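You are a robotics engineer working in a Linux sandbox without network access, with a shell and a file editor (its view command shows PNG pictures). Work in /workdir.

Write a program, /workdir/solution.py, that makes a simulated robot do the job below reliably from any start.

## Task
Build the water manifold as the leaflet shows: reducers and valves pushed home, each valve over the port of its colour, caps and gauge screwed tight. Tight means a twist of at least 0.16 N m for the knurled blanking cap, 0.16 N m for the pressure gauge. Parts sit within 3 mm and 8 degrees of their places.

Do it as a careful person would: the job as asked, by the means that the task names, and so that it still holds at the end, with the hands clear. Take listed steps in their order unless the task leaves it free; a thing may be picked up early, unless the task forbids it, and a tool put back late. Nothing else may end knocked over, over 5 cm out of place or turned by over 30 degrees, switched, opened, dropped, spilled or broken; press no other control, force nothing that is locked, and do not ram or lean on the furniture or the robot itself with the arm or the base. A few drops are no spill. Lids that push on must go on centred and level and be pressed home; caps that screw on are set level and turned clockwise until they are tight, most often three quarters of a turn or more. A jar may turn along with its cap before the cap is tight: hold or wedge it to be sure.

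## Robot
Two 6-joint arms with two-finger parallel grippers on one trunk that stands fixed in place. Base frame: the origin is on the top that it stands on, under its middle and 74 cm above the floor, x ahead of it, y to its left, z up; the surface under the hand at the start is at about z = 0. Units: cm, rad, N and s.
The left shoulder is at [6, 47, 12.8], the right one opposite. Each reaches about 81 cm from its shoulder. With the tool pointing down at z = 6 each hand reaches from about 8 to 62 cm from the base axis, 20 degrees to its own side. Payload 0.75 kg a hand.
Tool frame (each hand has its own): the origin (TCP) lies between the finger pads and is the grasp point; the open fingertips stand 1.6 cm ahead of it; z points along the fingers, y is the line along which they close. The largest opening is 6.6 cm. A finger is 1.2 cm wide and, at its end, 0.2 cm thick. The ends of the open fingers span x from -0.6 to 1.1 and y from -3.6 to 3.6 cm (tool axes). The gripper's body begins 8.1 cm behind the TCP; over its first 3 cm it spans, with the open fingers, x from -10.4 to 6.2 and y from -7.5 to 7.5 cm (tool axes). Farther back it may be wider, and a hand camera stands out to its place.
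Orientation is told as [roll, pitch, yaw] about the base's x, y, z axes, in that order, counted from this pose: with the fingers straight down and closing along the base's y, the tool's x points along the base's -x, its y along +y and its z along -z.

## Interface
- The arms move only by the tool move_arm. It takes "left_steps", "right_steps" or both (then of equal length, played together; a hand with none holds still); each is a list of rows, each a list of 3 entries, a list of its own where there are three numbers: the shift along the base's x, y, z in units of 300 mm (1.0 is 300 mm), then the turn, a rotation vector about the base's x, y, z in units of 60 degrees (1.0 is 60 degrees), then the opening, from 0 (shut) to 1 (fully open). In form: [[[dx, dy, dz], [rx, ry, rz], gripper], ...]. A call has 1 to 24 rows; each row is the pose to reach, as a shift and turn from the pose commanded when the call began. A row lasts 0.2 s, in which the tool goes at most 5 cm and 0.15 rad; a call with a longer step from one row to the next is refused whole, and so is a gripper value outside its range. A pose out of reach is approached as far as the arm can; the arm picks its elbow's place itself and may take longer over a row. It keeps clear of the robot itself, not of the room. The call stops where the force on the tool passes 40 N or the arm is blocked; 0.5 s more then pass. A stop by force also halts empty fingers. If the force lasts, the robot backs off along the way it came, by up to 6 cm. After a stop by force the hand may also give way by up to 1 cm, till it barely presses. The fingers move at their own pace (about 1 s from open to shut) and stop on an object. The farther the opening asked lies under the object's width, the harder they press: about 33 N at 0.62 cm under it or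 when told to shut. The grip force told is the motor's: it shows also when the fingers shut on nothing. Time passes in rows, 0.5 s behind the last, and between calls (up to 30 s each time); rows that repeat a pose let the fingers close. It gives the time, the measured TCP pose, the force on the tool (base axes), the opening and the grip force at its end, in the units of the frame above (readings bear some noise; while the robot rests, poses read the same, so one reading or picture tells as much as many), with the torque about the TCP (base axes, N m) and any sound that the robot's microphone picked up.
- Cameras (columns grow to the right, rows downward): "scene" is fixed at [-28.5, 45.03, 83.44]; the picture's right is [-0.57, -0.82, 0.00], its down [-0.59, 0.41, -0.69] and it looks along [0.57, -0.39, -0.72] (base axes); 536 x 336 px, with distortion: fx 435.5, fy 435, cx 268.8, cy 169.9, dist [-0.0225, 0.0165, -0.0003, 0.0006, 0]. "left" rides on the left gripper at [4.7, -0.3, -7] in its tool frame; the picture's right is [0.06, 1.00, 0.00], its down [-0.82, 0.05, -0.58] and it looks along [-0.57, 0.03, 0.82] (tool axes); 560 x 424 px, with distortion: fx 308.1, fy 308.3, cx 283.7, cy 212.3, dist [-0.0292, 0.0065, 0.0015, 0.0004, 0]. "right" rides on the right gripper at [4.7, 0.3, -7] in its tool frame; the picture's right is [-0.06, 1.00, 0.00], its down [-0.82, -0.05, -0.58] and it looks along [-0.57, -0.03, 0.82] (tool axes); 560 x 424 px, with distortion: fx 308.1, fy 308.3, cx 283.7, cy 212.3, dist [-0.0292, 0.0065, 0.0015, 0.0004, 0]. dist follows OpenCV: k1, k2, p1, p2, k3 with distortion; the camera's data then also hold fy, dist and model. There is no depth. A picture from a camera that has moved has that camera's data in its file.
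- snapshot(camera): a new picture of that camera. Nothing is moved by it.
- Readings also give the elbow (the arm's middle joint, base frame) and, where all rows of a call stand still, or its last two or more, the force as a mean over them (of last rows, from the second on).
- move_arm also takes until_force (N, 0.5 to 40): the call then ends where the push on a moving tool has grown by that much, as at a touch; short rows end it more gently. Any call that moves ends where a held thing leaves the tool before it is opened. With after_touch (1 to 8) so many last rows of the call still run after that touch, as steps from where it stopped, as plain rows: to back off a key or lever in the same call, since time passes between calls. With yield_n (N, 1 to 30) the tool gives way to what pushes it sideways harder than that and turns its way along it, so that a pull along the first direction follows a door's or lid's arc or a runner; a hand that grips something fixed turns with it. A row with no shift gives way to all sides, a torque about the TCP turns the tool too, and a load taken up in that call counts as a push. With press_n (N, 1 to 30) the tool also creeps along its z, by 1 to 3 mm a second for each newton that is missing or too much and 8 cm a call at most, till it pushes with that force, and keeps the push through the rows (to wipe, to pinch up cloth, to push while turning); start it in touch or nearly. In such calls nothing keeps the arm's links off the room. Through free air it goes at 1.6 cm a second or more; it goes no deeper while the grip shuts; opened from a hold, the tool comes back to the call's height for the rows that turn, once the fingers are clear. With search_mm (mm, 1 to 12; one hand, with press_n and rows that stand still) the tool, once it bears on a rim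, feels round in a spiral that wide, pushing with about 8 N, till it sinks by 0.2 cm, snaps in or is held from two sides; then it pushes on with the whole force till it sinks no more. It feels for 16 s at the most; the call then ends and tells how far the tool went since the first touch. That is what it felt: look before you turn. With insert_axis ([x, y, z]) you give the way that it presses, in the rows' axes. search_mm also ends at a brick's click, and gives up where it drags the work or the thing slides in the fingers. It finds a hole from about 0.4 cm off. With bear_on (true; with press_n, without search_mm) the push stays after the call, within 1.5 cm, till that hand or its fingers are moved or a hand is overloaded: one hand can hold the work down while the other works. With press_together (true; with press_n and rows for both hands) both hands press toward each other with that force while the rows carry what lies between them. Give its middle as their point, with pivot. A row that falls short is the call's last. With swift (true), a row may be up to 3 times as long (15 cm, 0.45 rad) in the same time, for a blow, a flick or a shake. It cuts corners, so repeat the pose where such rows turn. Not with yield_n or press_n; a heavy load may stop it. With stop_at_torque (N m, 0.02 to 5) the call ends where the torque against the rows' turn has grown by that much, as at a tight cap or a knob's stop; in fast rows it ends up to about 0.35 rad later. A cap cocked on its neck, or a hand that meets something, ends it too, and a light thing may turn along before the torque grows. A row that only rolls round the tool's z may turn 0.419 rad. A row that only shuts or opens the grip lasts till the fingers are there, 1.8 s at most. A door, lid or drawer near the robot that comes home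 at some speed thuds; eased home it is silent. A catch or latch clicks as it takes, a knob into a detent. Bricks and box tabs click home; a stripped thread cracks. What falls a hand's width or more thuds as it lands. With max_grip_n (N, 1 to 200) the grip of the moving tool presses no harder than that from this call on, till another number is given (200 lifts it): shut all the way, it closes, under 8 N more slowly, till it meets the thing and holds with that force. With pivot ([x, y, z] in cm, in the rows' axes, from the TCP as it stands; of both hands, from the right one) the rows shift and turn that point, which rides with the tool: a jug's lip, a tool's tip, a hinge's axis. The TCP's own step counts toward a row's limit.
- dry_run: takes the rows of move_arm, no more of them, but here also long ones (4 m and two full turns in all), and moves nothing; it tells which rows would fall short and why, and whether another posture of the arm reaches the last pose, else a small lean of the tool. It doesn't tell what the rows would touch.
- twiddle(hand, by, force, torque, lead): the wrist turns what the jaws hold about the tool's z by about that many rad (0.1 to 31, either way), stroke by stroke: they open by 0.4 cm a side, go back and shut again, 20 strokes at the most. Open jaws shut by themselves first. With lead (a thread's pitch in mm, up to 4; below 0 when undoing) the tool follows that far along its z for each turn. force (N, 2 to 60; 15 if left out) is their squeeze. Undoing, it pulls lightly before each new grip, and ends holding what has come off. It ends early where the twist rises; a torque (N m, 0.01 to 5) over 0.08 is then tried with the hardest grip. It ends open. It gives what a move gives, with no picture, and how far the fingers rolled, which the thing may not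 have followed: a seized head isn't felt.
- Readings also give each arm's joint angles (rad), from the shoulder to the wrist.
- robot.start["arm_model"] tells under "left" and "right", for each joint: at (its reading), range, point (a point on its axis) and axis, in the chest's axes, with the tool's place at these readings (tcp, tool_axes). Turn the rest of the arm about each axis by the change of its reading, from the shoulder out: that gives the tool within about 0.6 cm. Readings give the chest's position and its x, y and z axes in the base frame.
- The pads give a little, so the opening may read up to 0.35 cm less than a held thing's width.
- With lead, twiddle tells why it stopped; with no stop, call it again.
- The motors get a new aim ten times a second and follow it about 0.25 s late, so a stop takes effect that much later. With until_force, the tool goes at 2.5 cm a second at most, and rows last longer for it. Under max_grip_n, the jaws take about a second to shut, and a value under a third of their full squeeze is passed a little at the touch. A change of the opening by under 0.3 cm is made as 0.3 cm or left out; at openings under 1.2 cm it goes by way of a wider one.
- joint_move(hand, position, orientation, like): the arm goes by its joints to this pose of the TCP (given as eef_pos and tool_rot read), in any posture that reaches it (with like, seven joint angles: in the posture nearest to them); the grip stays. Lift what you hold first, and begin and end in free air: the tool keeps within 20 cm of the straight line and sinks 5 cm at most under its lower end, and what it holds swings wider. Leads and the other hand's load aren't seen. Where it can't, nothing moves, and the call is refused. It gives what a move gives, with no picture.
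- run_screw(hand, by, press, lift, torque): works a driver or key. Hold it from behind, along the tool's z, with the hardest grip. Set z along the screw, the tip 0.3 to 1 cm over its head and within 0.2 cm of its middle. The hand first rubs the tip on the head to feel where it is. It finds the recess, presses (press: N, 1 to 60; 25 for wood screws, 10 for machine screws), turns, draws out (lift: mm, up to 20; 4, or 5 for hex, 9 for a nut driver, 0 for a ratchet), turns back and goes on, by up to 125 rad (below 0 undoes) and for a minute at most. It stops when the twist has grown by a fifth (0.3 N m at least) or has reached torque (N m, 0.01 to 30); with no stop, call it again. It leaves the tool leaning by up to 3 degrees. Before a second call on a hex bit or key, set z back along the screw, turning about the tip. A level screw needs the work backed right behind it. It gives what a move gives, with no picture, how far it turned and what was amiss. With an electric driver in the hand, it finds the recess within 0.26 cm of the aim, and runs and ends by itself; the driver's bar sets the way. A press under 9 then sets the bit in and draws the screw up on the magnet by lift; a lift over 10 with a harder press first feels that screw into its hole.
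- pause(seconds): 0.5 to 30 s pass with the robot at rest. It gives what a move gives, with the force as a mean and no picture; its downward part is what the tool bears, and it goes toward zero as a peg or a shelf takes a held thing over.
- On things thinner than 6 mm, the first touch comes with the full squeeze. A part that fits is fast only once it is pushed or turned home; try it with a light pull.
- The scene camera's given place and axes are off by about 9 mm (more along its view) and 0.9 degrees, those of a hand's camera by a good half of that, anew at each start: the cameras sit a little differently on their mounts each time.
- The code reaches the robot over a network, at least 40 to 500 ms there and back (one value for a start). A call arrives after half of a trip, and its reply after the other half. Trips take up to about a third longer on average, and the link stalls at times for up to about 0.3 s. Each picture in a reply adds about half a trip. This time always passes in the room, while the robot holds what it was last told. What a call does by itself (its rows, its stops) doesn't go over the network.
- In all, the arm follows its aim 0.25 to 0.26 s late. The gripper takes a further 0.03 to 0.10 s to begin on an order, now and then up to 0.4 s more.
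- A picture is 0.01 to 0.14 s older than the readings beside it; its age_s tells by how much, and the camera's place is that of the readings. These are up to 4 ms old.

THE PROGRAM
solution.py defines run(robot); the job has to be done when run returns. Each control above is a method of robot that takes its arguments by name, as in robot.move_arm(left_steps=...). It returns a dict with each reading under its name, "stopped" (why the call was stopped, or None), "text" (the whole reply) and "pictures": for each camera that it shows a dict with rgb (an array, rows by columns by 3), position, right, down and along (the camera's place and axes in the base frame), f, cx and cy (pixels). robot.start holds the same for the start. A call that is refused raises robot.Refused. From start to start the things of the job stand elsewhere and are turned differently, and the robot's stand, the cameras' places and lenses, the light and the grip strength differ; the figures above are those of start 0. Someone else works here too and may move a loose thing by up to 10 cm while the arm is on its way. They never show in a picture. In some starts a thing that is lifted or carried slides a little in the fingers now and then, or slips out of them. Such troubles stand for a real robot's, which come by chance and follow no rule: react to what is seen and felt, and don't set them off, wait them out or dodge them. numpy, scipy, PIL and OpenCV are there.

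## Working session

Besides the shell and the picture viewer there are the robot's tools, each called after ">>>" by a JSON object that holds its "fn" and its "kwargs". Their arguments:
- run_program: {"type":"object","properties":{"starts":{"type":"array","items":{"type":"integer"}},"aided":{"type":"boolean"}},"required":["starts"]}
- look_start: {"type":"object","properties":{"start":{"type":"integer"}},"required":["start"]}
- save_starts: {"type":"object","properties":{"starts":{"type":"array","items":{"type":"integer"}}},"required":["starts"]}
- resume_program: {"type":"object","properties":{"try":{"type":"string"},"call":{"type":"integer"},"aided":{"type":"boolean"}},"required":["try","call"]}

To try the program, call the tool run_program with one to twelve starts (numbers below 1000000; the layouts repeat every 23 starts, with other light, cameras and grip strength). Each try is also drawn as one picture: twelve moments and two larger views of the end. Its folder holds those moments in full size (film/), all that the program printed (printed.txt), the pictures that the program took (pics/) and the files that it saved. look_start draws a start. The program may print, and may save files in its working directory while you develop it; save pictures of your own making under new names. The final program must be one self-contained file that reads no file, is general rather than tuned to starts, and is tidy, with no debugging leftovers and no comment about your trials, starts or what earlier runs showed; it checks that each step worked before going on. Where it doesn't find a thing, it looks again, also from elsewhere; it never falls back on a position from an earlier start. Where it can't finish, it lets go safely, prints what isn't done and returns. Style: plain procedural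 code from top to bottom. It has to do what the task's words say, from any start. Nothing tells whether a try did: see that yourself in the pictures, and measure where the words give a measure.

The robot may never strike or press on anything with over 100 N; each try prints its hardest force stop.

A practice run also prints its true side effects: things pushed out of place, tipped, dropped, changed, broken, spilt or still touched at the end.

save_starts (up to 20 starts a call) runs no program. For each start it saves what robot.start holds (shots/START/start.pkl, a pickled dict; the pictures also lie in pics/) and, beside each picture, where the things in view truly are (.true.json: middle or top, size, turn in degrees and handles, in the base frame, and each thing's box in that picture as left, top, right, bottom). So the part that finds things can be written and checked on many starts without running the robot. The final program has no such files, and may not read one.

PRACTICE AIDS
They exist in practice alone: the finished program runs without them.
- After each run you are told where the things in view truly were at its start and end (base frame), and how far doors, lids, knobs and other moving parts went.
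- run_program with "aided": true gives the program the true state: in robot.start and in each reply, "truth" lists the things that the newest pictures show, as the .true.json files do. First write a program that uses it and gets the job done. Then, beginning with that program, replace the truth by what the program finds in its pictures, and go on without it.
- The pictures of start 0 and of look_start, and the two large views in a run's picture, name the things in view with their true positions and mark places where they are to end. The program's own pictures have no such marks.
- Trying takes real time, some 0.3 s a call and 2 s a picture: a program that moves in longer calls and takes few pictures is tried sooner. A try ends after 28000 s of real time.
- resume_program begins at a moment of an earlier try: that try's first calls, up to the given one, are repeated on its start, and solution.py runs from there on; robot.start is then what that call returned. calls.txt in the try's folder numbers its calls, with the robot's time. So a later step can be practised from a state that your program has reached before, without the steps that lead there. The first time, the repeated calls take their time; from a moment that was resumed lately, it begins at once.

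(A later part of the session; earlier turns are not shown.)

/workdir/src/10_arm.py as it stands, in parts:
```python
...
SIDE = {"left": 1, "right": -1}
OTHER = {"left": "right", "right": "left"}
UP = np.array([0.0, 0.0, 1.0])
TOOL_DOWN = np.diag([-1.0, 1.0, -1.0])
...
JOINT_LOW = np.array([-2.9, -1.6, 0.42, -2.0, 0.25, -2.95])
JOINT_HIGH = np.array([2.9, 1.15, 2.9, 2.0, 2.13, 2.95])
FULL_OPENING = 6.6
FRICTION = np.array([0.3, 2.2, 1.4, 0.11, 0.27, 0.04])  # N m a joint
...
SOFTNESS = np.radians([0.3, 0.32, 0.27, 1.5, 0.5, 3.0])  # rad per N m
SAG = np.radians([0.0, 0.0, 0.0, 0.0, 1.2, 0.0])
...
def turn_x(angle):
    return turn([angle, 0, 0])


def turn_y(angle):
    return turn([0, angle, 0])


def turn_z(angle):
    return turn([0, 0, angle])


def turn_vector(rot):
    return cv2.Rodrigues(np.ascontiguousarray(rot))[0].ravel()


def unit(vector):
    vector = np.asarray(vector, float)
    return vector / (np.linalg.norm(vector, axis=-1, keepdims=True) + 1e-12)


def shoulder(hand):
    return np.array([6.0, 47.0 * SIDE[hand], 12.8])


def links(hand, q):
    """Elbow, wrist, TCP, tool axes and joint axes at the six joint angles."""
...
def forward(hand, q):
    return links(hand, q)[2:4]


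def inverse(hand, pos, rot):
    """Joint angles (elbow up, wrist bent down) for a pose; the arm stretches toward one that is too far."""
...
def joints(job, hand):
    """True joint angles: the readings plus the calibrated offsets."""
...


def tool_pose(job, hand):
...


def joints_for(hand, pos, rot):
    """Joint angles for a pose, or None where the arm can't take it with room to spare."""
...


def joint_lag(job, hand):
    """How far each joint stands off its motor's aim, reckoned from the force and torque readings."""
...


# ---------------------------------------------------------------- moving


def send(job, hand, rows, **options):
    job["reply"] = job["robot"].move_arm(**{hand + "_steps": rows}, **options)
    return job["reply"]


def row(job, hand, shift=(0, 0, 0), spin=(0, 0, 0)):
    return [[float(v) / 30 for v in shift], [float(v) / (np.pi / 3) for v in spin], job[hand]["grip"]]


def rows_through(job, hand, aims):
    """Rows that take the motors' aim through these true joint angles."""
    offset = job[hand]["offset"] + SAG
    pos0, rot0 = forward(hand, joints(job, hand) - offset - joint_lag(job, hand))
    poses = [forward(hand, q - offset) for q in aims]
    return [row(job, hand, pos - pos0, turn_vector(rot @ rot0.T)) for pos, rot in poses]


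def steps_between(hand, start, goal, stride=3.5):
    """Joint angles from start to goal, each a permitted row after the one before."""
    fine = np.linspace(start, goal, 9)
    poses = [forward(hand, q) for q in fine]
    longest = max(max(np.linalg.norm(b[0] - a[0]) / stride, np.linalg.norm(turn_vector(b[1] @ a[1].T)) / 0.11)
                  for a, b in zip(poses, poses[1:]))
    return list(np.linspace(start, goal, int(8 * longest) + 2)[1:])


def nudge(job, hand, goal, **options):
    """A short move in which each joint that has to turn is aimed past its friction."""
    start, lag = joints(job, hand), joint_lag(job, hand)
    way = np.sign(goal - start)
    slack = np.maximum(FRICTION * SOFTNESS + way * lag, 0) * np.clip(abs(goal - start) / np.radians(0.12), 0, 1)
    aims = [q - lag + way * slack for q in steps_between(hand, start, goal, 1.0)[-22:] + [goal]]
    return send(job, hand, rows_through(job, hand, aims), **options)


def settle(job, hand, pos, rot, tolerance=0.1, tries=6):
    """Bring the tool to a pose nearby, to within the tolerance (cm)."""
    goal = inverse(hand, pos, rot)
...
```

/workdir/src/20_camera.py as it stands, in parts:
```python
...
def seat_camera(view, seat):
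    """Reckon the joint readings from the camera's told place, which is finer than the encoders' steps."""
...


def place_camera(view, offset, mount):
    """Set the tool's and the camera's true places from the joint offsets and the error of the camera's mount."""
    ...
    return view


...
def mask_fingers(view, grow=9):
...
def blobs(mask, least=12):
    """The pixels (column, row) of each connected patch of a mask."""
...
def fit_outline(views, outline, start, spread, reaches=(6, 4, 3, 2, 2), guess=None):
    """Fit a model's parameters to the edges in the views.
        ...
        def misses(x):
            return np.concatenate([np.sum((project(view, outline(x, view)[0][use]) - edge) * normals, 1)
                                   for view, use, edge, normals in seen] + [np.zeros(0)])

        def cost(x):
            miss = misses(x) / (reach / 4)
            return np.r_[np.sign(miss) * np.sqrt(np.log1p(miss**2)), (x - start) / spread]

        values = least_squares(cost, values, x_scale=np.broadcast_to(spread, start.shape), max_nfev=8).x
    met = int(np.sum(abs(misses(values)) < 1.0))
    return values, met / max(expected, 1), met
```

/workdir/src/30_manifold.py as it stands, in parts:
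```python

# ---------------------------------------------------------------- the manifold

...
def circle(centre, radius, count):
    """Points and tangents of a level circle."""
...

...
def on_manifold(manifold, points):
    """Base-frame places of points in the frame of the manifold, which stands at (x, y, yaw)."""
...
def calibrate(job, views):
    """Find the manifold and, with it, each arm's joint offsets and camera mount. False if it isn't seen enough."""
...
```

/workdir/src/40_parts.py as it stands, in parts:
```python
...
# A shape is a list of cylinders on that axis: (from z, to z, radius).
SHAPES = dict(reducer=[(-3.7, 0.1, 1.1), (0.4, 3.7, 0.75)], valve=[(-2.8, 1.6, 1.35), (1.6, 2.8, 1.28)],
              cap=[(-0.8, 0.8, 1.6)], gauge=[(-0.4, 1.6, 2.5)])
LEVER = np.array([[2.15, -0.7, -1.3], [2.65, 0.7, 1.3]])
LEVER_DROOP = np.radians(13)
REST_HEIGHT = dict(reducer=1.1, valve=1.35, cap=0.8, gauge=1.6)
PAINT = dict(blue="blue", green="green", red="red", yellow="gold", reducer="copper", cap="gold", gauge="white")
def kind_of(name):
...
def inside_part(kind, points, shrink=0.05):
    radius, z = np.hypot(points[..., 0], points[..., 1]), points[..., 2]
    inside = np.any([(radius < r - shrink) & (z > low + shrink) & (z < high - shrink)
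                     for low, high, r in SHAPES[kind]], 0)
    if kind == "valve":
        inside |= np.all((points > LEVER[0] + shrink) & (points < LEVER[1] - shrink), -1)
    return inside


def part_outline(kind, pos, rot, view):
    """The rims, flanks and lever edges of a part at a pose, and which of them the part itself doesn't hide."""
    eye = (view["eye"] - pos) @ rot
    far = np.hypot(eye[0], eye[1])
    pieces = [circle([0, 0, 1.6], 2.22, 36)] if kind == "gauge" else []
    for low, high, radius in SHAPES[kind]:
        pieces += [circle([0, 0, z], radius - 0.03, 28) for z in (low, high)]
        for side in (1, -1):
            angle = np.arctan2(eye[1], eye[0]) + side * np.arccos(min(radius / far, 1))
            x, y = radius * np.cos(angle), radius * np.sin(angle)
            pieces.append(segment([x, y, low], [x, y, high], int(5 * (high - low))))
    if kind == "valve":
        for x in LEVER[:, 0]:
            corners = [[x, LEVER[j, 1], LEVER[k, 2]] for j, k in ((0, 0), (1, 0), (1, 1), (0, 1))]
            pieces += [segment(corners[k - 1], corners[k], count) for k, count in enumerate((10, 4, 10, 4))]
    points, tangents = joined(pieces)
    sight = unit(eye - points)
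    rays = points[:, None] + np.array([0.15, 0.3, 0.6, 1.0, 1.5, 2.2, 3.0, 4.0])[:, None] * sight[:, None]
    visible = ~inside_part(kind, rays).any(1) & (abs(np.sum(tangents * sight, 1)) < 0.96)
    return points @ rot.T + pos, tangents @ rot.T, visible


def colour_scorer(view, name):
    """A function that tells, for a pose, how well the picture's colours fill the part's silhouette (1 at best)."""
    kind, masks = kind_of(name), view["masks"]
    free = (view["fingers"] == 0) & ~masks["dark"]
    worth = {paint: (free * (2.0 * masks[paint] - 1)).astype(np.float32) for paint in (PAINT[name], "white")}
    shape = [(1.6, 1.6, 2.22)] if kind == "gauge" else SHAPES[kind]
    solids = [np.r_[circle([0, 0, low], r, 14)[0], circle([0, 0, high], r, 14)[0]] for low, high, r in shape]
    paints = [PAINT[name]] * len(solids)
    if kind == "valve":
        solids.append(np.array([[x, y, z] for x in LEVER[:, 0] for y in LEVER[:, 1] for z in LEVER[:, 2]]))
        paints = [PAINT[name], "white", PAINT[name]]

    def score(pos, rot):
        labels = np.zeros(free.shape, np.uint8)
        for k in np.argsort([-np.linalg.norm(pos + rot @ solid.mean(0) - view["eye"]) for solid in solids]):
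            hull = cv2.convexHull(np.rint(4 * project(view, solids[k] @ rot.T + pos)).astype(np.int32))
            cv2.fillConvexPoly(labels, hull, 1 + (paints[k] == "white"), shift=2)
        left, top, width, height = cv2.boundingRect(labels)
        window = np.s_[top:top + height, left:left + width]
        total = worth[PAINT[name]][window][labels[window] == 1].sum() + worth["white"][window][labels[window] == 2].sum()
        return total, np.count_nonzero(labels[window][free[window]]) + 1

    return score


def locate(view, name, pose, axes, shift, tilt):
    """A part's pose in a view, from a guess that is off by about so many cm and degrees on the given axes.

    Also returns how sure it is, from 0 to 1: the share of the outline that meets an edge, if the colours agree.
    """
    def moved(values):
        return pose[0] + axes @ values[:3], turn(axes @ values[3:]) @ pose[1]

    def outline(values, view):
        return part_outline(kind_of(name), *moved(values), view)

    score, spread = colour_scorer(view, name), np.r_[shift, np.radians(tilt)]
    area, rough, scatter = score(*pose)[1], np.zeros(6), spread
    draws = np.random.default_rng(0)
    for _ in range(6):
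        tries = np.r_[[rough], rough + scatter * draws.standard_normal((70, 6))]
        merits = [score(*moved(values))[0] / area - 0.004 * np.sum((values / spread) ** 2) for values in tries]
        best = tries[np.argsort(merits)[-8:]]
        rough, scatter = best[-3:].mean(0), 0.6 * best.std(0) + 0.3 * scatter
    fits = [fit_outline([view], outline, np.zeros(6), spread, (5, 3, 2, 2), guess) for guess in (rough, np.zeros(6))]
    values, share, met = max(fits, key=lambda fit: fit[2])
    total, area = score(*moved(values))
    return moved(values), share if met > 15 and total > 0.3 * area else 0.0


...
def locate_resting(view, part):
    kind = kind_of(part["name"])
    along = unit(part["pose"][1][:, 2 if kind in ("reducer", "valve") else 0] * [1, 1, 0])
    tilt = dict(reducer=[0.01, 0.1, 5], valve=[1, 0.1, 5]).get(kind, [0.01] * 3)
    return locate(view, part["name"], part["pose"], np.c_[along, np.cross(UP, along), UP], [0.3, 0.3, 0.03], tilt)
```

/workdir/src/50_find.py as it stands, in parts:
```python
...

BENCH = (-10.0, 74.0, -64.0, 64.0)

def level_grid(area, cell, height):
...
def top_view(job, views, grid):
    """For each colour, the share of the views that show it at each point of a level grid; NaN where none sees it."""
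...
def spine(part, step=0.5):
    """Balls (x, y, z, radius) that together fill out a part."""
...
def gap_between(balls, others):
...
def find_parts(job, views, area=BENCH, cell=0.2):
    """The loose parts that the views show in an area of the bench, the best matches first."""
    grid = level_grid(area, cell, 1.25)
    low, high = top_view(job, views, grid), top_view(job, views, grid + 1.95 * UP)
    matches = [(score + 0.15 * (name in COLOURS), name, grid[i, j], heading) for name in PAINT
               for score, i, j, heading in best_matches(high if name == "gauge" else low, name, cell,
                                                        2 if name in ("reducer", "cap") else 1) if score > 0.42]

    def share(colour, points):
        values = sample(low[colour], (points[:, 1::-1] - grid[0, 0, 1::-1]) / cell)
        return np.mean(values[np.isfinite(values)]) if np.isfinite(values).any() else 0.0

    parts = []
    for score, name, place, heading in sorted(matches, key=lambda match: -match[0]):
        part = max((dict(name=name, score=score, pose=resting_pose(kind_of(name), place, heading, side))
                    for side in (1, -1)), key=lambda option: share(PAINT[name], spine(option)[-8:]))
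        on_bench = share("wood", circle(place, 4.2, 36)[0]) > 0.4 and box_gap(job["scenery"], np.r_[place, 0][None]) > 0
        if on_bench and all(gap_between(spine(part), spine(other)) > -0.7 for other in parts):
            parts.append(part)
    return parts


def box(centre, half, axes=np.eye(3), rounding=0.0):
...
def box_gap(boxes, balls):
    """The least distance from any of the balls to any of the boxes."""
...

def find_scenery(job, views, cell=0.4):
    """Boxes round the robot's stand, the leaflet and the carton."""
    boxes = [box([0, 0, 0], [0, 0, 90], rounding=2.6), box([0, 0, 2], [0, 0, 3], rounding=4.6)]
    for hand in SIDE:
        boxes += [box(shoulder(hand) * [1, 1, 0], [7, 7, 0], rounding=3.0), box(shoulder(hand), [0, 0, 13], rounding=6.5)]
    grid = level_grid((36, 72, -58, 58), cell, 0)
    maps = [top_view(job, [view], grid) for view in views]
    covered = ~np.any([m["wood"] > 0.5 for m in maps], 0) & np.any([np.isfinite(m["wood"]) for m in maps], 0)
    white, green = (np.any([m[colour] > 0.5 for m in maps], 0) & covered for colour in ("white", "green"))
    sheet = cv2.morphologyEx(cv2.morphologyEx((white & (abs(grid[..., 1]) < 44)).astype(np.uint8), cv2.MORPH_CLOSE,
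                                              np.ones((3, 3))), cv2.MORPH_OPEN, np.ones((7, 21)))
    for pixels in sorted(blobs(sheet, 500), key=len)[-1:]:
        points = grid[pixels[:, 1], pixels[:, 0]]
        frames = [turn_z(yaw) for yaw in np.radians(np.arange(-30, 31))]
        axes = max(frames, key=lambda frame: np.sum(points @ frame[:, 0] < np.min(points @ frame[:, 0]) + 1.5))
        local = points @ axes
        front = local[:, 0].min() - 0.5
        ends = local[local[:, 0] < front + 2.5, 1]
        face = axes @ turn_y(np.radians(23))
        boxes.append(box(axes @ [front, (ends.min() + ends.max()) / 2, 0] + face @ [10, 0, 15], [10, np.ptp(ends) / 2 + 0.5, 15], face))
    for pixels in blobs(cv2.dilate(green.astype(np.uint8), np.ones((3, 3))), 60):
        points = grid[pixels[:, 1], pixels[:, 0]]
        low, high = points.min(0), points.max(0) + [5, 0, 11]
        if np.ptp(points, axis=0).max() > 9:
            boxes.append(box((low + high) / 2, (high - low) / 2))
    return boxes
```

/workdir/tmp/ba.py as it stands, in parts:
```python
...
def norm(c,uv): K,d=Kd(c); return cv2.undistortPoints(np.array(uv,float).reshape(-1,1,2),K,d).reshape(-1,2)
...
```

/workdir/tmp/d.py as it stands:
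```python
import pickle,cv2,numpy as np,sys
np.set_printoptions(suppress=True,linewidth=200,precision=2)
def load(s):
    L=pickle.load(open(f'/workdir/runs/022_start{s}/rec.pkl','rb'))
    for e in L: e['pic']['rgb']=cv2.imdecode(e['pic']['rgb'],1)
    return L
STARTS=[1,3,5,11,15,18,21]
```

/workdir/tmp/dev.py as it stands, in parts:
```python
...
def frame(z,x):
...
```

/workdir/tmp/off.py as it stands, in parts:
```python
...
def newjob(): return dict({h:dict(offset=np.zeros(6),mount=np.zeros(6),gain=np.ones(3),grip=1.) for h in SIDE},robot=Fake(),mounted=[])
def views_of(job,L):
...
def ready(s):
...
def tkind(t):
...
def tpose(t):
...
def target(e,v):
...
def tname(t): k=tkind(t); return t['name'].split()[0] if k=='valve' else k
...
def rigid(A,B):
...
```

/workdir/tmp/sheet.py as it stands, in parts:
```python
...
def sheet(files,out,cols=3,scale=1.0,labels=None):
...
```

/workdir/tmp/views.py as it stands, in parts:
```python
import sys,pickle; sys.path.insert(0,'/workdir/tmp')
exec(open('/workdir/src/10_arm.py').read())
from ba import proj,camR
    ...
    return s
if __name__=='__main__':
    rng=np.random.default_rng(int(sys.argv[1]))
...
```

View /workdir/tmp/a.png

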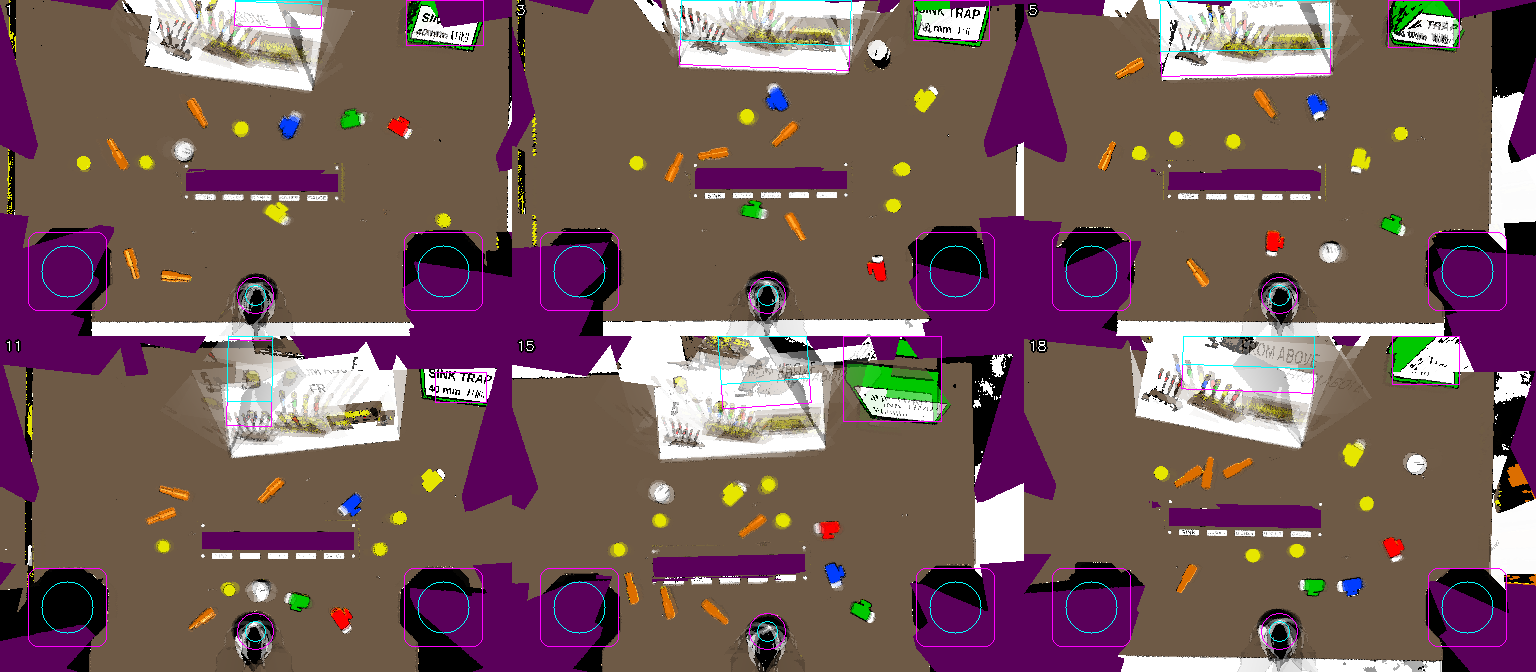

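View /workdir/tmp/b.png

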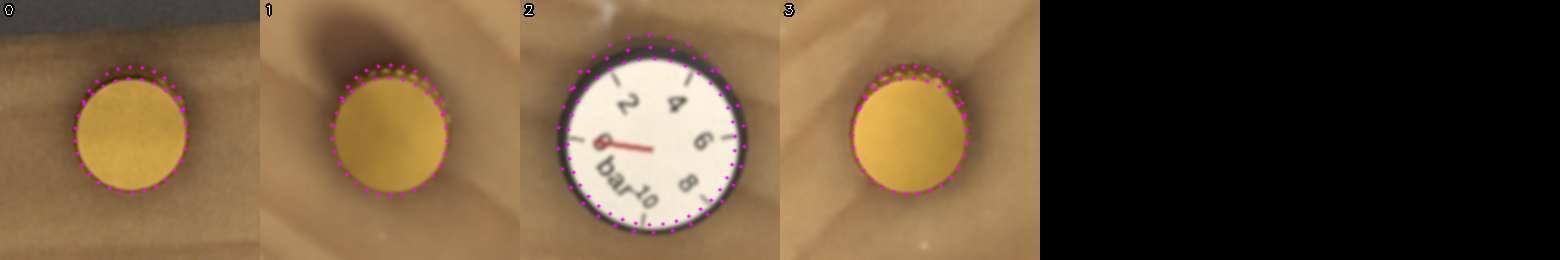

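```bash
cd /workdir/tmp; cat > c12.py <<'E'
from off import *
import off,re
def evaluate(job,L,V):
    F=[]
    for e,v in zip(L[14:],V[14:]):
        seat_camera(v,job[v['hand']]['seat']); mask_fingers(place_camera(v,job[v['hand']]['offset'],job[v['hand']]['mount']))
        t=target(e,v); p0=tpose(t); c=p0[0]; Q=[q for q in find_parts(job,[v],(c[0]-7,c[0]+7,c[1]-7,c[1]+7)) if q['name']==tname(t) and np.linalg.norm(q['pose'][0]-c)<3]
        if not Q: continue
        k=tkind(t); p=Q[0]['pose']; al=unit(p[1][:,2 if k in('reducer','valve') else 0]*[1,1,0])
        p,sh=locate(v,tname(t),p,np.c_[al,np.cross(UP,al),UP],[.3,.3,.3],dict(reducer=[0.01, 0.1, 5], valve=[1, 0.1, 5]).get(k,[.01]*3)); F.append((k,p0[0],p[0],v['hand']))
    R,d=rigid(np.array([f[1] for f in F]),np.array([f[2] for f in F])); E=np.array([f[2]-R@f[1]-d for f in F])
    return F,E,np.degrees(turn_vector(R)[2])
if __name__=='__main__':
  src=open('../src/30_manifold.py').read(); cam=open('../src/20_camera.py').read()
  for tag,fw,nf,extra in (('base',2,8,0),('nofing',0,8,0),('iter',1,30,0),('extra',1,30,1))[int(sys.argv[1])::2]:
    exec(cam.replace('max_nfev=8','max_nfev=%d'%nf),off.__dict__); exec(src.replace('] * 2','] * %d'%fw),off.__dict__); A=[]
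    for s in STARTS:
        L=load(s); job=newjob(); V=views_of(job,L); job['scenery']=[box([0,0,0],[1,1,1])]
        off.calibrate(job,V if extra else V[:14]); F,E,yaw=evaluate(job,L,V); A+=[(f[0],e) for f,e in zip(F,E)]
        print(tag,s,'yaw %.2f %.2f'%(yaw,np.degrees(job['manifold'][2])),'max',abs(E).max(0),'z',*[E[[f[3]==h for f in F],2].mean().round(2) for h in SIDE])
    print(tag,*[(k,np.mean([e for kk,e in A if kk==k],0)[2].round(2).item()) for k in SHAPES],np.std([e for k,e in A],0))
E
OMP_NUM_THREADS=1 python3 c12.py 0 > o0.txt & OMP_NUM_THREADS=1 python3 c12.py 1 > o1.txt; wait; cat o0.txt o1.txt
```

```text
base 1 yaw -0.80 -0.30 max [0.33 0.41 0.63] z -0.3 0.13
base 3 yaw 0.30 0.29 max [0.17 0.09 0.76] z -0.4 -0.27
base 5 yaw -0.37 -0.37 max [0.2  0.1  0.88] z -0.41 -0.36
base 11 yaw 0.03 -0.07 max [0.24 0.2  0.48] z -0.33 -0.12
base 15 yaw 0.82 1.42 max [0.41 0.53 0.62] z -0.32 -0.24
base 18 yaw -1.04 -0.92 max [0.19 0.22 0.55] z -0.31 -0.05
base 21 yaw 0.36 0.62 max [0.23 0.23 0.56] z -0.24 0.1
base ('reducer', -0.31) ('valve', -0.0) ('cap', -0.46) ('gauge', 0.11) [0.13 0.15 0.29]
iter 1 yaw -0.85 -0.44 max [0.32 0.39 0.65] z -0.32 0.12
iter 3 yaw 0.28 0.29 max [0.17 0.07 0.77] z -0.5 -0.27
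iter 5 yaw -0.37 -0.37 max [0.21 0.1  0.89] z -0.41 -0.36
iter 11 yaw 0.01 -0.07 max [0.25 0.21 0.51] z -0.35 -0.13
iter 15 yaw 0.81 1.41 max [0.42 0.54 0.62] z -0.32 -0.22
iter 18 yaw -1.04 -0.91 max [0.19 0.22 0.55] z -0.31 -0.05
iter 21 yaw 0.35 0.63 max [0.22 0.22 0.58] z -0.24 0.09
iter ('reducer', -0.32) ('valve', 0.0) ('cap', -0.48) ('gauge', 0.11) [0.13 0.15 0.3 ]
nofing 1 yaw -0.61 -0.58 max [0.22 0.23 0.74] z -0.37 0.33
nofing 3 yaw 0.27 0.25 max [0.19 0.1  0.66] z -0.37 -0.26
nofing 5 yaw -0.31 -0.29 max [0.15 0.17 0.68] z -0.42 -0.17
nofing 11 yaw -0.07 0.34 max [0.19 0.4  0.74] z -0.39 0.43
nofing 15 yaw 0.75 1.14 max [0.29 0.85 0.91] z -0.38 -0.31
nofing 18 yaw -1.03 -0.92 max [0.17 0.24 0.56] z -0.34 -0.11
nofing 21 yaw 0.26 0.70 max [0.27 0.2  0.78] z -0.25 0.39
nofing ('reducer', -0.33) ('valve', 0.12) ('cap', -0.39) ('gauge', 0.26) [0.12 0.17 0.38]
extra 1 yaw -0.66 -0.75 max [0.19 0.21 0.69] z -0.34 -0.22
extra 3 yaw 0.28 0.22 max [0.13 0.08 0.75] z -0.39 -0.26
extra 5 yaw -0.45 -0.52 max [0.22 0.11 0.76] z -0.41 -0.24
extra 11 yaw 0.01 -0.02 max [0.21 0.23 0.58] z -0.45 -0.16
extra 15 yaw 0.76 0.70 max [0.15 0.17 0.75] z -0.49 -0.23
extra 18 yaw -1.02 -0.84 max [0.15 0.24 0.61] z -0.37 -0.2
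extra 21 yaw 0.52 0.46 max [0.15 0.2  0.62] z -0.17 -0.14
extra ('reducer', -0.36) ('valve', -0.11) ('cap', -0.49) ('gauge', 0.06) [0.09 0.1  0.25]
```

```bash
cd /workdir/tmp; cat > c13.py <<'E'
from off import *
import off
CAL={}; D={k:[] for k in SHAPES}; S0={k:np.array(v) for k,v in SHAPES.items()}; L0=LEVER.copy()
for s in STARTS:
    L=load(s); job=newjob(); V=views_of(job,L); job['scenery']=[box([0,0,0],[1,1,1])]
    calibrate(job,V); CAL[s]={k:job[k] for k in('left','right','manifold')}
    for e,v in zip(L[14:],V[14:]):
        t=target(e,v); c=tpose(t)[0]; Q=[q for q in find_parts(job,[v],(c[0]-7,c[0]+7,c[1]-7,c[1]+7)) if q['name']==tname(t) and np.linalg.norm(q['pose'][0]-c)<3]
        k=tkind(t); p,sh=locate_resting(v,Q[0]); n=S0[k].size
        def outline(x,v):
            SHAPES[k]=[tuple(r) for r in x[3:3+n].reshape(-1,3)]; LEVER[:]=x[3+n:].reshape(2,3)
            P,T,vis=part_outline(k,p[0]+[x[0],x[1],0],turn_z(x[2])@p[1],v); return P,T,vis
        import builtins
        off.segment=(lambda seg: lambda a,b,c: seg(a,b,10))(segment)
        sp=np.r_[.3,.3,.03 if k in('valve','reducer') else 1e-4,np.full(n,.15),np.full(6,.2)]
        x,sh,m=fit_outline([v],outline,np.r_[0,0,0,S0[k].ravel(),L0.ravel()],sp,(4,3,2,2)); D[k].append(x[3:]); SHAPES[k]=[tuple(r) for r in S0[k]]; LEVER[:]=L0; off.segment=segment
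for k in D: n=S0[k].size+6*(k=='valve'); print(k,np.median(D[k],0)[:n].round(3).tolist(),np.std(D[k],0)[:n])
pickle.dump(CAL,open('cal.pkl','wb'))
E
python3 c13.py; cat > c14.py <<'E'
from off import *
ims=[]
for s in (1,11,15,18):
    L,job,V=ready(s); g=level_grid((36,72,-58,58),.4,0); M=[top_view(job,[v],g) for v in V[:14]]
    w=np.sum([m['wood']>.5 for m in M],0); n=np.sum([np.isfinite(m['wood']) for m in M],0); wh=np.sum([m['white']>.5 for m in M],0)
    ims.append(np.clip(np.stack([wh*60,wh*60,w*60],-1),0,255).astype(np.uint8)[::-1,::-1])
sheet(ims,'a.png',2,2.4)
E
python3 c14.py
```

```text
reducer [-3.697, 0.099, 1.072, 0.438, 3.654, 0.725] [0.02 0.02 0.01 0.01 0.03 0.02]
valve [-2.778, 1.628, 1.346, 1.61, 2.836, 1.276, 2.167, -0.252, -1.289, 2.787, 0.284, 1.156] [0.04 0.02 0.02 0.02 0.04 0.01 0.08 0.28 0.19 0.09 0.25 0.09]
cap [-0.659, 0.652, 1.56] [0.2  0.22 0.02]
gauge [-0.568, 1.149, 2.481] [0.11 0.24 0.08]
```

View /workdir/tmp/a.png

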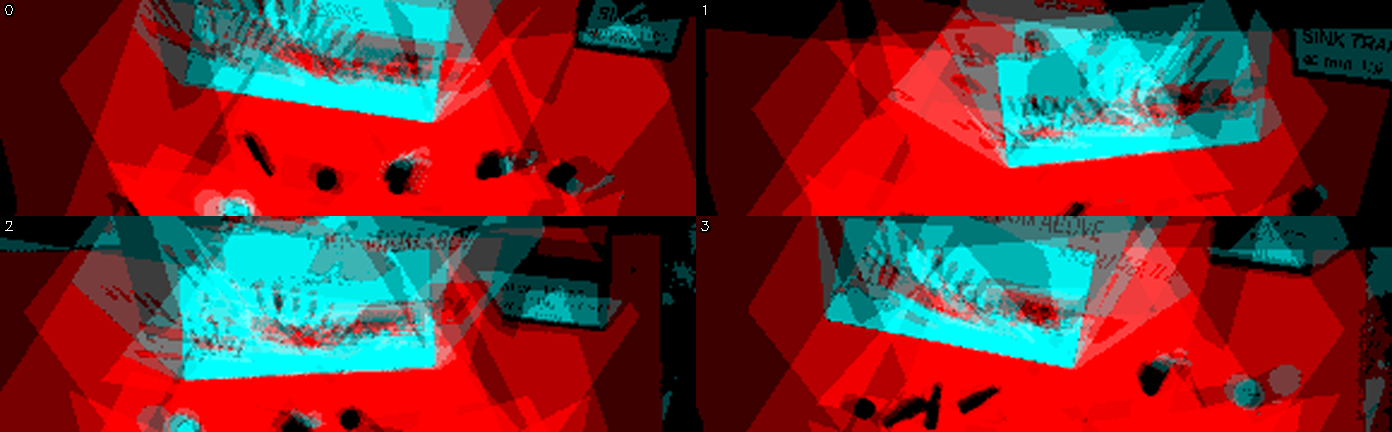

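```bash
cd /workdir && python3 - <<'E'
s=open('src/50_find.py').read()
a=s.index('    sheet = cv2.morph'); b=s.index('    for pixels in blobs(cv2.dilate(green')
s=s[:a]+'''    offsets = level_grid((-10, 10.1, -24, 24.1), cell, 0)
    fronts = []
    for yaw in np.radians(np.arange(-24, 25, 2)):
        depth, across, _ = np.moveaxis(offsets @ turn_z(yaw), -1, 0)
        strip = np.sign(depth) * (abs(depth) < 2.5) * (abs(across) < 21)
        scores = cv2.filter2D(white.astype(np.float32), -1, strip / np.sum(strip > 0), borderType=cv2.BORDER_CONSTANT)
        fronts.append((scores.max(), yaw, scores.argmax()))
    score, yaw, index = max(fronts)
    face = turn_z(yaw) @ turn_y(np.radians(24))
    boxes.append(box(grid.reshape(-1, 3)[index] + face @ [10, 0, 15], [10.4, 21.7, 15], face) if score > 0.3 else UNSEEN_LEAFLET)
'''+s[b:]
s=s.replace('''def find_scenery(job, views, cell=0.4):
    """Boxes round the robot's stand, the leaflet and the carton."""
    boxes = [box([0, 0, 0], [0, 0, 90], rounding=2.6), box([0, 0, 2], [0, 0, 3], rounding=4.6)]
    for hand in SIDE:
        boxes += [box(shoulder(hand) * [1, 1, 0], [7, 7, 0], rounding=3.0), box(shoulder(hand), [0, 0, 13], rounding=6.5)]
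''','''STAND = [box([0, 0, -10], [200, 200, 10.1]), box([0, 0, 0], [0, 0, 90], rounding=2.6), box([0, 0, 2], [0, 0, 3], rounding=4.6),
         *(box(shoulder(hand) * [1, 1, 0], [7, 7, 0], rounding=3.0) for hand in SIDE),
         *(box(shoulder(hand) * [1, 1, 0], [0, 0, 13], rounding=6.5) for hand in SIDE)]
UNSEEN_LEAFLET = box([60.2, 0, 9.6], [10, 36, 15], turn_y(np.radians(24)))


def find_scenery(job, views, cell=0.4):
    """Boxes round the bench, the robot's stand, the leaflet and the carton."""
    boxes = list(STAND)
''')
s=s.replace("np.r_[place, 0][None]) > 0","np.r_[place, 0][None]) > 0").replace("BENCH = (-10.0, 74.0, -64.0, 64.0)","BENCH = (-8.0, 68.0, -60.0, 60.0)")
s=s.replace("if score > 0.42]","if score > 0.45]")
open('src/50_find.py','w').write(s)

s=open('src/40_parts.py').read()
a=s.index('SHAPES = '); b=s.index('LEVER_DROOP')
s=s[:a]+'''SHAPES = dict(reducer=[(-3.7, 0.1, 1.075), (0.42, 3.68, 0.73)], valve=[(-2.78, 1.62, 1.345), (1.62, 2.82, 1.275)],
              cap=[(-0.8, 0.8, 1.56)], gauge=[(-0.4, 1.6, 2.5)], capped=[(-2.78, 1.62, 1.345), (1.62, 3.2, 1.56)])
TOP_MARK = dict(reducer=0.62, valve=0.9, gauge=2.22)  # radius of the bore or dial in the upper face
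LEVER = np.array([[2.15, -0.7, -1.3], [2.65, 0.7, 1.2]])
'''+s[b:]
s=s.replace('''    pieces = [circle([0, 0, 1.6], 2.22, 36)] if kind == "gauge" else []
''','''    pieces = [circle([0, 0, SHAPES[kind][-1][1]], TOP_MARK[kind], 32)] if kind in TOP_MARK else []
''').replace('if kind == "valve":\n        inside','if kind in WITH_LEVER:\n        inside').replace('if kind == "valve":\n        for x','if kind in WITH_LEVER:\n        for x')
s=s.replace('LEVER_DROOP = ','WITH_LEVER, LYING = ("valve", "capped"), ("reducer", "valve")\nLEVER_DROOP = ')
s=s.replace('''def colour_scorer(view, name):''','''def colour_scorer(view, name, kind):''').replace('''    kind, masks = kind_of(name), view["masks"]
''','''    masks, top_paint = view["masks"], "gold" if kind == "capped" else "white"
''').replace('''for paint in (PAINT[name], "white")}''','''for paint in (PAINT[name], top_paint)}''')
s=s.replace('''    paints = [PAINT[name]] * len(solids)
    if kind == "valve":
''','''    if kind in WITH_LEVER:
''').replace('''        paints = [PAINT[name], "white", PAINT[name]]
''','').replace('''1 + (paints[k] == "white")''','''2 if kind in WITH_LEVER and k == 1 else 1''').replace('''worth["white"][window]''','''worth[top_paint][window]''')
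s=s.replace('''def locate(view, name, pose, axes, shift, tilt):''','''def locate(view, name, pose, axes, shift, tilt, kind=None, floor=-9.0):''').replace('''        return part_outline(kind_of(name), *moved(values), view)

    score, spread = colour_scorer(view, name), np''','''        points, tangents, visible = part_outline(kind, *moved(values), view)
        return points, tangents, visible & (points[:, 2] > floor)

    kind = kind or kind_of(name)
    score, spread = colour_scorer(view, name, kind), np''').replace('kind in ("reducer", "valve")','kind in LYING')
open('src/40_parts.py','w').write(s)

s=open('src/10_arm.py').read()
a=s.index('# ---------------------------------------------------------------- moving')
s=s[:a]+'''# ---------------------------------------------------------------- moving


def send(job, hand, rows, **options):
    job["reply"] = job["robot"].move_arm(**{hand + "_steps": rows}, **options)
    job["heard"] += str(job["reply"].get("heard") or "")
    return job["reply"]


def row(job, hand, shift=(0, 0, 0), spin=(0, 0, 0)):
    return [[float(v) / 30 for v in shift], [float(v) / (np.pi / 3) for v in spin], job[hand]["opening"] / FULL_OPENING]


def motor_aim(job, hand):
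    return joints(job, hand) - joint_lag(job, hand)


def rows_through(job, hand, aims):
    """Rows that take the motors' aim through these true joint angles."""
    offset = job[hand]["offset"] + SAG
    pos0, rot0 = forward(hand, motor_aim(job, hand) - offset)
    poses = [forward(hand, q - offset) for q in aims]
    return [row(job, hand, pos - pos0, turn_vector(rot @ rot0.T)) for pos, rot in poses]


def steps_between(hand, start, goal, stride=3.5):
    """Joint angles from start to goal, each a permitted row after the one before."""
    poses = [forward(hand, q) for q in np.linspace(start, goal, 9)]
    longest = max(max(np.linalg.norm(b[0] - a[0]) / stride, np.linalg.norm(turn_vector(b[1] @ a[1].T)) / 0.11)
                  for a, b in zip(poses, poses[1:]))
    return list(np.linspace(start, goal, int(8 * longest) + 2)[1:])


def follow(job, hand, waypoints, stride=3.5):
    """Take the motors' aim through joint-space waypoints."""
    aims, last = [], joints(job, hand)
    for q in waypoints:
        aims += steps_between(hand, last, q, stride)
        last = q
    aims.append(last)
    while aims:
        aims = steps_between(hand, motor_aim(job, hand), aims[0], 4.5) + aims[1:]
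        if send(job, hand, rows_through(job, hand, aims[:24]))["stopped"]:
            raise RuntimeError(f"the {hand} arm was stopped: {job['reply']['stopped']}")
        aims = aims[24:]


def nudge(job, hand, goal):
    """A short move in which each joint that has to turn is aimed past its friction."""
    band = FRICTION * SOFTNESS
    start, lag = joints(job, hand), np.clip(joint_lag(job, hand), -1.7 * band, 1.7 * band)
    way = np.sign(goal - start)
    slack = np.maximum(band + way * lag, 0) * np.clip(abs(goal - start) / np.radians(0.12), 0, 1)
    follow(job, hand, [q - lag + way * slack for q in steps_between(hand, start, goal, 1.0)], 4.5)


def settle(job, hand, pos, rot, tolerance=0.12, tries=6):
    """Bring the tool straight to a pose nearby, to within the tolerance (cm) if it can; tells how far off it is."""
    for left in range(tries, -1, -1):
        at, axes = tool_pose(job, hand)
        off = max(np.linalg.norm((at - pos) * [1, 1, 0.6]), 8 * np.linalg.norm(turn_vector(axes @ rot.T)))
        if off < tolerance or left == 0:
            return off
        nudge(job, hand, inverse(hand, pos, rot))


def slide(job, hand, shift, tolerance=1.0):
    pos, rot = tool_pose(job, hand)
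    return settle(job, hand, pos + shift, rot, tolerance, 3)


def relax(job, hand):
    """Stop pushing: aim the motors where the joints are."""
    follow(job, hand, [joints(job, hand)])


def set_opening(job, hand, opening):
    job[hand]["opening"] = float(np.clip(opening, 0, FULL_OPENING))
    return send(job, hand, [row(job, hand)])[hand + "_grip_width"]


def press(job, hand, force, rows, **options):
    return send(job, hand, [row(job, hand)] * rows, press_n=force, **options)


def roll(job, hand, angle, step, **options):
    """Turn the last joint alone, clockwise as seen from behind the tool where the angle is positive."""
    count = int(np.ceil(abs(angle) / step))
    axis = forward(hand, motor_aim(job, hand) - job[hand]["offset"] - SAG)[1][:, 2]
    return send(job, hand, [row(job, hand, spin=axis * angle * (k + 1) / count) for k in range(count)], **options)


def twist(job, hand):
    """The torque with which the work resists a clockwise roll."""
    return -float(np.dot(job["reply"][hand + "_moment"], tool_pose(job, hand)[1][:, 2]))
'''
s=s.replace('''def shoulder(hand):''','''def frame(z, x):
    """Axes with this z, and with x as near to this x as can be."""
    z = unit(z)
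    x = unit(x - z * np.dot(z, x))
    return np.c_[x, np.cross(z, x), z]


def chain(outer, inner):
    """The pose `inner`, which is told in the frame `outer`."""
    return outer[0] + outer[1] @ inner[0], outer[1] @ inner[1]


def reverse(pose):
    return -pose[1].T @ pose[0], pose[1].T


def backed(pose, distance):
    """A tool pose drawn back along its fingers."""
    return pose[0] - distance * pose[1][:, 2], pose[1]


def shoulder(hand):''')
open('src/10_arm.py','w').write(s)
E
cat > src/60_clear.py <<'E'


# ---------------------------------------------------------------- keeping clear

SEATED = dict(gauge=6.6, reducer=8.7, valve=13.2, cap=15.6)  # height of each part's middle when it is home


@functools.lru_cache(maxsize=None)
def hand_balls(opening):
    """Balls that cover a gripper, in its tool frame; they are the more generous the farther from the fingertips."""
    balls = []
    for back in (0.15, 0.45, 0.85, 1.4, 2.1, 3.0, 4.2, 5.7, 7.5):
        radius = min(0.125 + 0.25 * back, 1.5)
        xs = np.linspace(-0.3 - 0.17 * back + 0.7 * radius, 0.85 + 0.24 * back - 0.7 * radius, 4 if back < 1 else 2)
        balls += [[x, side * (opening / 2 + radius), 1.6 - back, radius + 0.05 * back] for side in (1, -1) for x in xs]
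    balls += [[x, y, -9.2, 2.0] for x in (-1.5, 1.5) for y in np.linspace(-6, 6, 6)]
    balls += [[4.7, 0, -8, 2.0], [-4.5, 0, -11, 2.6], [-8.3, 1, -10.5, 3.0], [-8.3, -1, -10.5, 3.0]]
    return np.array(balls + [[0, 0, z, 4.0] for z in (-12.5, -15, -17.5, -20)])


def arm_balls(hand, q, opening, held=None, whole=False):
    elbow, wrist, pos, rot, _ = links(hand, q)
    local = hand_balls(round(opening, 1))
    if held:
        local = np.r_[local, spine(held)]
    arm = np.r_[np.linspace(wrist, elbow, 8), np.linspace(elbow, shoulder(hand), 8 * whole)]
    return np.r_[np.c_[local[:, :3] @ rot.T + pos, local[:, 3]], np.c_[arm, np.full(len(arm), 3.6)]]


def present_balls(job, hand, q, whole=False):
    held = job[hand]["holds"]
    return arm_balls(hand, q, job["reply"][hand + "_grip_width"] if held else job[hand]["opening"], held, whole)


def seated_part(job, name, station):
    """A part where it is to end; a valve's lever points to the labels."""
    return dict(name=name, pose=(on_manifold(job["manifold"], [0, STATIONS[station], SEATED[kind_of(name)]]),
                                 turn_z(job["manifold"][2] + np.pi)))


def surroundings(job, without=None, more=()):
    """The boxes and balls on the bench, leaving out one loose part or counting in parts yet to be mounted."""
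    boxes = list(job["scenery"])
    if job["manifold"] is not None:
        for y, half in ((0, [5, 20, 1.2]), (0, [1.9, 18.8, 4.8]), (0, [2.7, 12, 3]), (3.5, [1.7, 12.2, 7.4]), (-14, [0.8, 0.8, 6.3])):
            boxes.append(box(on_manifold(job["manifold"], [0, y, 0]), half, turn_z(job["manifold"][2])))
    parts = [part for part in job["parts"] + job["mounted"] + list(more) if part is not without]
    return boxes, np.concatenate([spine(part) for part in parts] + [[[0, 0, -99, 0]]])


def with_arm(world, balls):
    return world[0], np.r_[world[1], balls]


def clearance(world, balls):
    return min(box_gap(world[0], balls), gap_between(balls, world[1]))


def travel(job, hand, pose):
    """Move the tool to a pose along a way that keeps clear of all that is known."""
    start, goal = joints(job, hand), joints_for(hand, *pose)
    if goal is None:
        raise RuntimeError(f"the {hand} arm doesn't reach {np.round(pose[0])}")
    other = OTHER[hand]
    world = with_arm(surroundings(job), present_balls(job, other, joints(job, other), whole=True))
    ends = [(forward(hand, q)[0], clearance(world, present_balls(job, hand, q)) - 0.4) for q in (start, goal)]

    def clear(q):
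        pos = forward(hand, q)[0]
        margin = min([2.2] + [gap + 0.12 * np.linalg.norm(pos - end) for end, gap in ends])
        return clearance(world, present_balls(job, hand, q)) > margin

    lift, draws = -np.eye(6)[1], np.random.default_rng(0)
    ways = [[]] + [way for up in (0.12, 0.24, 0.4) for way in (
        [(start + goal) / 2 + up * lift], [start + up * lift], [goal + up * lift], [start + up * lift, goal + up * lift])]
    for scatter in np.linspace(0.3, 1.5, 150):
        ways.append([end + 0.25 * lift + scatter * draws.normal(0, [0.2, 0.15, 0.2, 0.2, 0.2, 0.1]) for end in (start, goal)])
    for way in ways:
        stops = [start] + [np.clip(q, JOINT_LOW, JOINT_HIGH) for q in way] + [goal]
        if all(clear(q) for a, b in zip(stops, stops[1:]) for q in steps_between(hand, a, b, 2.0)):
            return follow(job, hand, stops[1:])
    raise RuntimeError(f"the {hand} arm has no clear way to {np.round(pose[0])}")


def park(job, hand):
    home = np.array([22.0, 38.0 * SIDE[hand], 27.0])
    if np.linalg.norm(tool_pose(job, hand)[0] - home) > 4:
        travel(job, hand, (home, TOOL_DOWN))
E
cat > src/70_plan.py <<'E'


# ---------------------------------------------------------------- choosing grasps and places

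HOVER = 9.0


def grip_points(part, to_move):
    """Ways to pinch a resting part: (cost, point, closing direction, width, depths, most side lean, only to drag).

    A grip that is only to move the part needn't suit the hand-over or the screwing.
    """
    kind, (pos, rot) = kind_of(part["name"]), part["pose"]
    if kind not in LYING:
        height, width, depths = (1.1, 3.2, (0.65, 0.35)) if kind == "cap" else (2.2, 5.0, (0.8,))
        return [(0, np.r_[pos[:2], height], turn_z(yaw)[:, 1], width, depths, 0, False)
                for yaw in np.radians(np.arange(0, 360, 15))]
    along = rot[:, 2]
    across = np.cross(along, UP) * -1
    if kind == "reducer":
        spots = [(0, pos - 1.5 * along, across, 2.2, (0.75, 0.45), 20, False), (1, pos - 2.6 * along, across, 2.2, (0.75, 0.45), 20, False)]
        extra = [(2, pos - 0.6 * along, across, 2.2, (0.45,), 20, False), (3, pos + 1.3 * along, across, 1.5, (0.6, 0.35), 20, False),
                 (30, pos - 1.5 * along, across, 2.2, (-0.4,), 0, True)]
    else:
        middle = pos + 0.65 * rot[:, 0]
        spots = [(0, middle - 0.3 * along, across, 4.1, (0.85, 0.65), 10, False)]
        extra = [(3, pos, along, 5.6, (0.9, 0.5), 0, False), (30, middle, across, 4.1, (-0.3,), 0, True)]
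    spots += extra if to_move else []
    return [(cost + flip, point, sign * closing, *rest) for cost, point, closing, *rest in spots for sign, flip in ((1, 0), (-1, 4))]


def best_grasp(job, hand, part, to_move, world):
    """The best grasp of a resting part that the arm reaches and that touches nothing else, or None."""
    lying = kind_of(part["name"]) in LYING
    if np.linalg.norm(part["pose"][0] - shoulder(hand)) > 76:
        return None
    world = world[0], world[1][np.r_[np.linalg.norm(world[1][:-1, :3] - part["pose"][0], axis=1) < 24, True]]
    attitudes = [(cost + (pitch / 14) ** 2 + (lean / 10) ** 2, pitch, lean, *grip, drag)
                 for cost, *grip, most, drag in grip_points(part, to_move)
                 for pitch in ((0, 14, -14, 28, -28, 42, -42) if lying or to_move else (0,))
                 for lean in (0, 10, -10, 20, -20) if abs(lean) <= most]
    best, now = None, joints(job, hand)
    for cost, pitch, lean, point, closing, width, depths, drag in sorted(attitudes, key=lambda option: option[0]):
        if best and cost > best["cost"]:
            break
        rot = frame(-UP, np.cross(closing, -UP)) @ turn_x(np.radians(lean)) @ turn_y(np.radians(pitch))
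        for depth, (spare, aside) in itertools.product(depths, ((1.6, 0), (1.0, 0), (1.4, 0.4), (1.4, -0.4))):
            opening = min(width + spare, FULL_OPENING)
            pose = point + rot @ [-0.3 * lying, aside, depth - 1.6], rot
            way = [joints_for(hand, *backed(pose, back)) for back in (HOVER, 0, 1.2, 3, 6)]
            if any(q is None for q in way):
                break
            gap = np.inf if (opening - width) / 2 - abs(aside) > 0.29 else 0.0
            for q in way:
                gap = min(gap, clearance(world, arm_balls(hand, q, opening))) if gap > 0.1 else gap
            total = (cost + 2 * (1.6 - spare) + 3 * abs(aside) + 3 * (depths[0] - depth) + 25 * max(0.6 - gap, 0) ** 2
                     + 0.1 * np.linalg.norm(way[0] - now) + 3 * max(0.7 - way[0][2], 0))
            if gap > 0.1 and (best is None or total < best["cost"]):
                best = dict(cost=total, pose=pose, opening=opening, width=width, drag=drag,
                            in_hand=chain(reverse((pose[0] - aside * rot[:, 1], rot)), part["pose"]))
    return best


def reaches(job, hand, name, station):
    """Whether an arm can set a part onto a station with its tool upright."""
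    pos = seated_part(job, name, station)["pose"][0] + 5.5 * UP
    return joints_for(hand, pos, TOOL_DOWN) is not None


def pickers(job, name, station):
    """The hands that may pick a part for a station: what lies has to go through a hand-over."""
    return [OTHER[hand] if kind_of(name) in LYING else hand for hand in SIDE if reaches(job, hand, name, station)]


def free_place(job, hand, part, in_hand, opening, takers, world):
    """Where a hand can put a part down so that one of the takers can pick it for use: the part's pose, or None."""
    ground = world[0][1:], world[1]
    spots = []
    for spot in level_grid((4, 54, -34, 34.1), 2.0, part["pose"][0][2]).reshape(-1, 3):
        far = max(np.linalg.norm(spot - shoulder(hand)), min(np.linalg.norm(spot - shoulder(taker)) for taker in takers))
        if far < 72:
            room = min(clearance(ground, np.array([[*spot, 0]])), clearance(ground, np.array([[*spot[:2], 13, 4]])) + 1)
            spots.append((max(far - 56, 0) + 0.03 * far - min(room, 8), room, spot))
    for _, room, spot in sorted(spots, key=lambda option: option[0])[:60]:
        options = []
        for yaw in np.radians(np.arange(0, 360, 30)):
            placed = dict(part, pose=(spot, turn_z(yaw) @ part["pose"][1]))
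            way = [joints_for(hand, *backed(chain(placed["pose"], reverse(in_hand)), back)) for back in (0, 3, HOVER)]
            if any(q is None for q in way) or clearance(ground, spine(placed)) < 1.5:
                continue
            if min(clearance(ground, arm_balls(hand, q, opening)) for q in way) > 0.8:
                grasps = [best_grasp(job, taker, placed, False, world) for taker in takers]
                options += [(grasp["cost"], placed["pose"]) for grasp in grasps if grasp and grasp["cost"] < 9]
                if options and kind_of(part["name"]) not in LYING:
                    break
        if options:
            return min(options, key=lambda option: option[0])[1]
    return None


def taker_pose(name, part_pose, side=1):
    """The pose of a hand that holds a reducer or valve by its upper end, with its camera on the part's +x side."""
    kind = kind_of(name)
    return chain(part_pose, (np.array([-0.15 * side, 0, 2.5 if kind == "reducer" else 2.7]), np.diag([side, -side, -1.0])))


def plan_hand_over(job, giver):
    """Where the giver is to hold its part out, and on which side of it the taker's camera is to be."""
    taker, held, world = OTHER[giver], job[giver]["holds"], surroundings(job)
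    plans = []
    for x, z, azimuth, tilt in itertools.product((30, 25, 35), (24, 28), (-25, -45, 0), (45, 35, 55)):
        toward = turn_z(np.radians(azimuth) * SIDE[giver]) @ [0, -SIDE[giver], 0]
        axis = toward * np.sin(np.radians(tilt)) + UP * np.cos(np.radians(tilt))
        own = frame(held["pose"][1][:, 2], np.array([0, 0, 1.0]))
        rot = frame(axis, toward) @ own.T
        pose = np.array([x, 0, z]) - rot @ held["pose"][0], rot
        giving = [joints_for(giver, *backed(pose, back)) for back in (0, 7)]
        for side in (1,) if held["name"] in COLOURS else (1, -1):
            grip = taker_pose(held["name"], chain(pose, held["pose"]), side)
            taking = [joints_for(taker, *backed(grip, back)) for back in (0, 8)]
            if any(q is None for q in giving + taking):
                continue
            gives, takes = present_balls(job, giver, giving[0]), arm_balls(taker, taking[0], 4.6)
            room = min(clearance(world, gives), clearance(world, takes), 4.0)
            slack = min(np.min(np.r_[q - JOINT_LOW, JOINT_HIGH - q]) for q in giving + taking)
            if room > 1.5:
                plans.append((room + 6 * min(slack, 0.35) - abs(tilt - 45) / 30 - abs(x - 30) / 20 - z / 40, pose, side))
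    if not plans:
        raise RuntimeError("no place for the hand-over")
    return max(plans, key=lambda plan: plan[0])[1:]
E
sed -i '1i import functools\nimport itertools\n' src/10_arm.py; head -8 src/10_arm.py
```

```text
import functools
import itertools

import cv2
import numpy as np
from scipy.optimize import least_squares
from scipy.spatial.transform import Rotation
```

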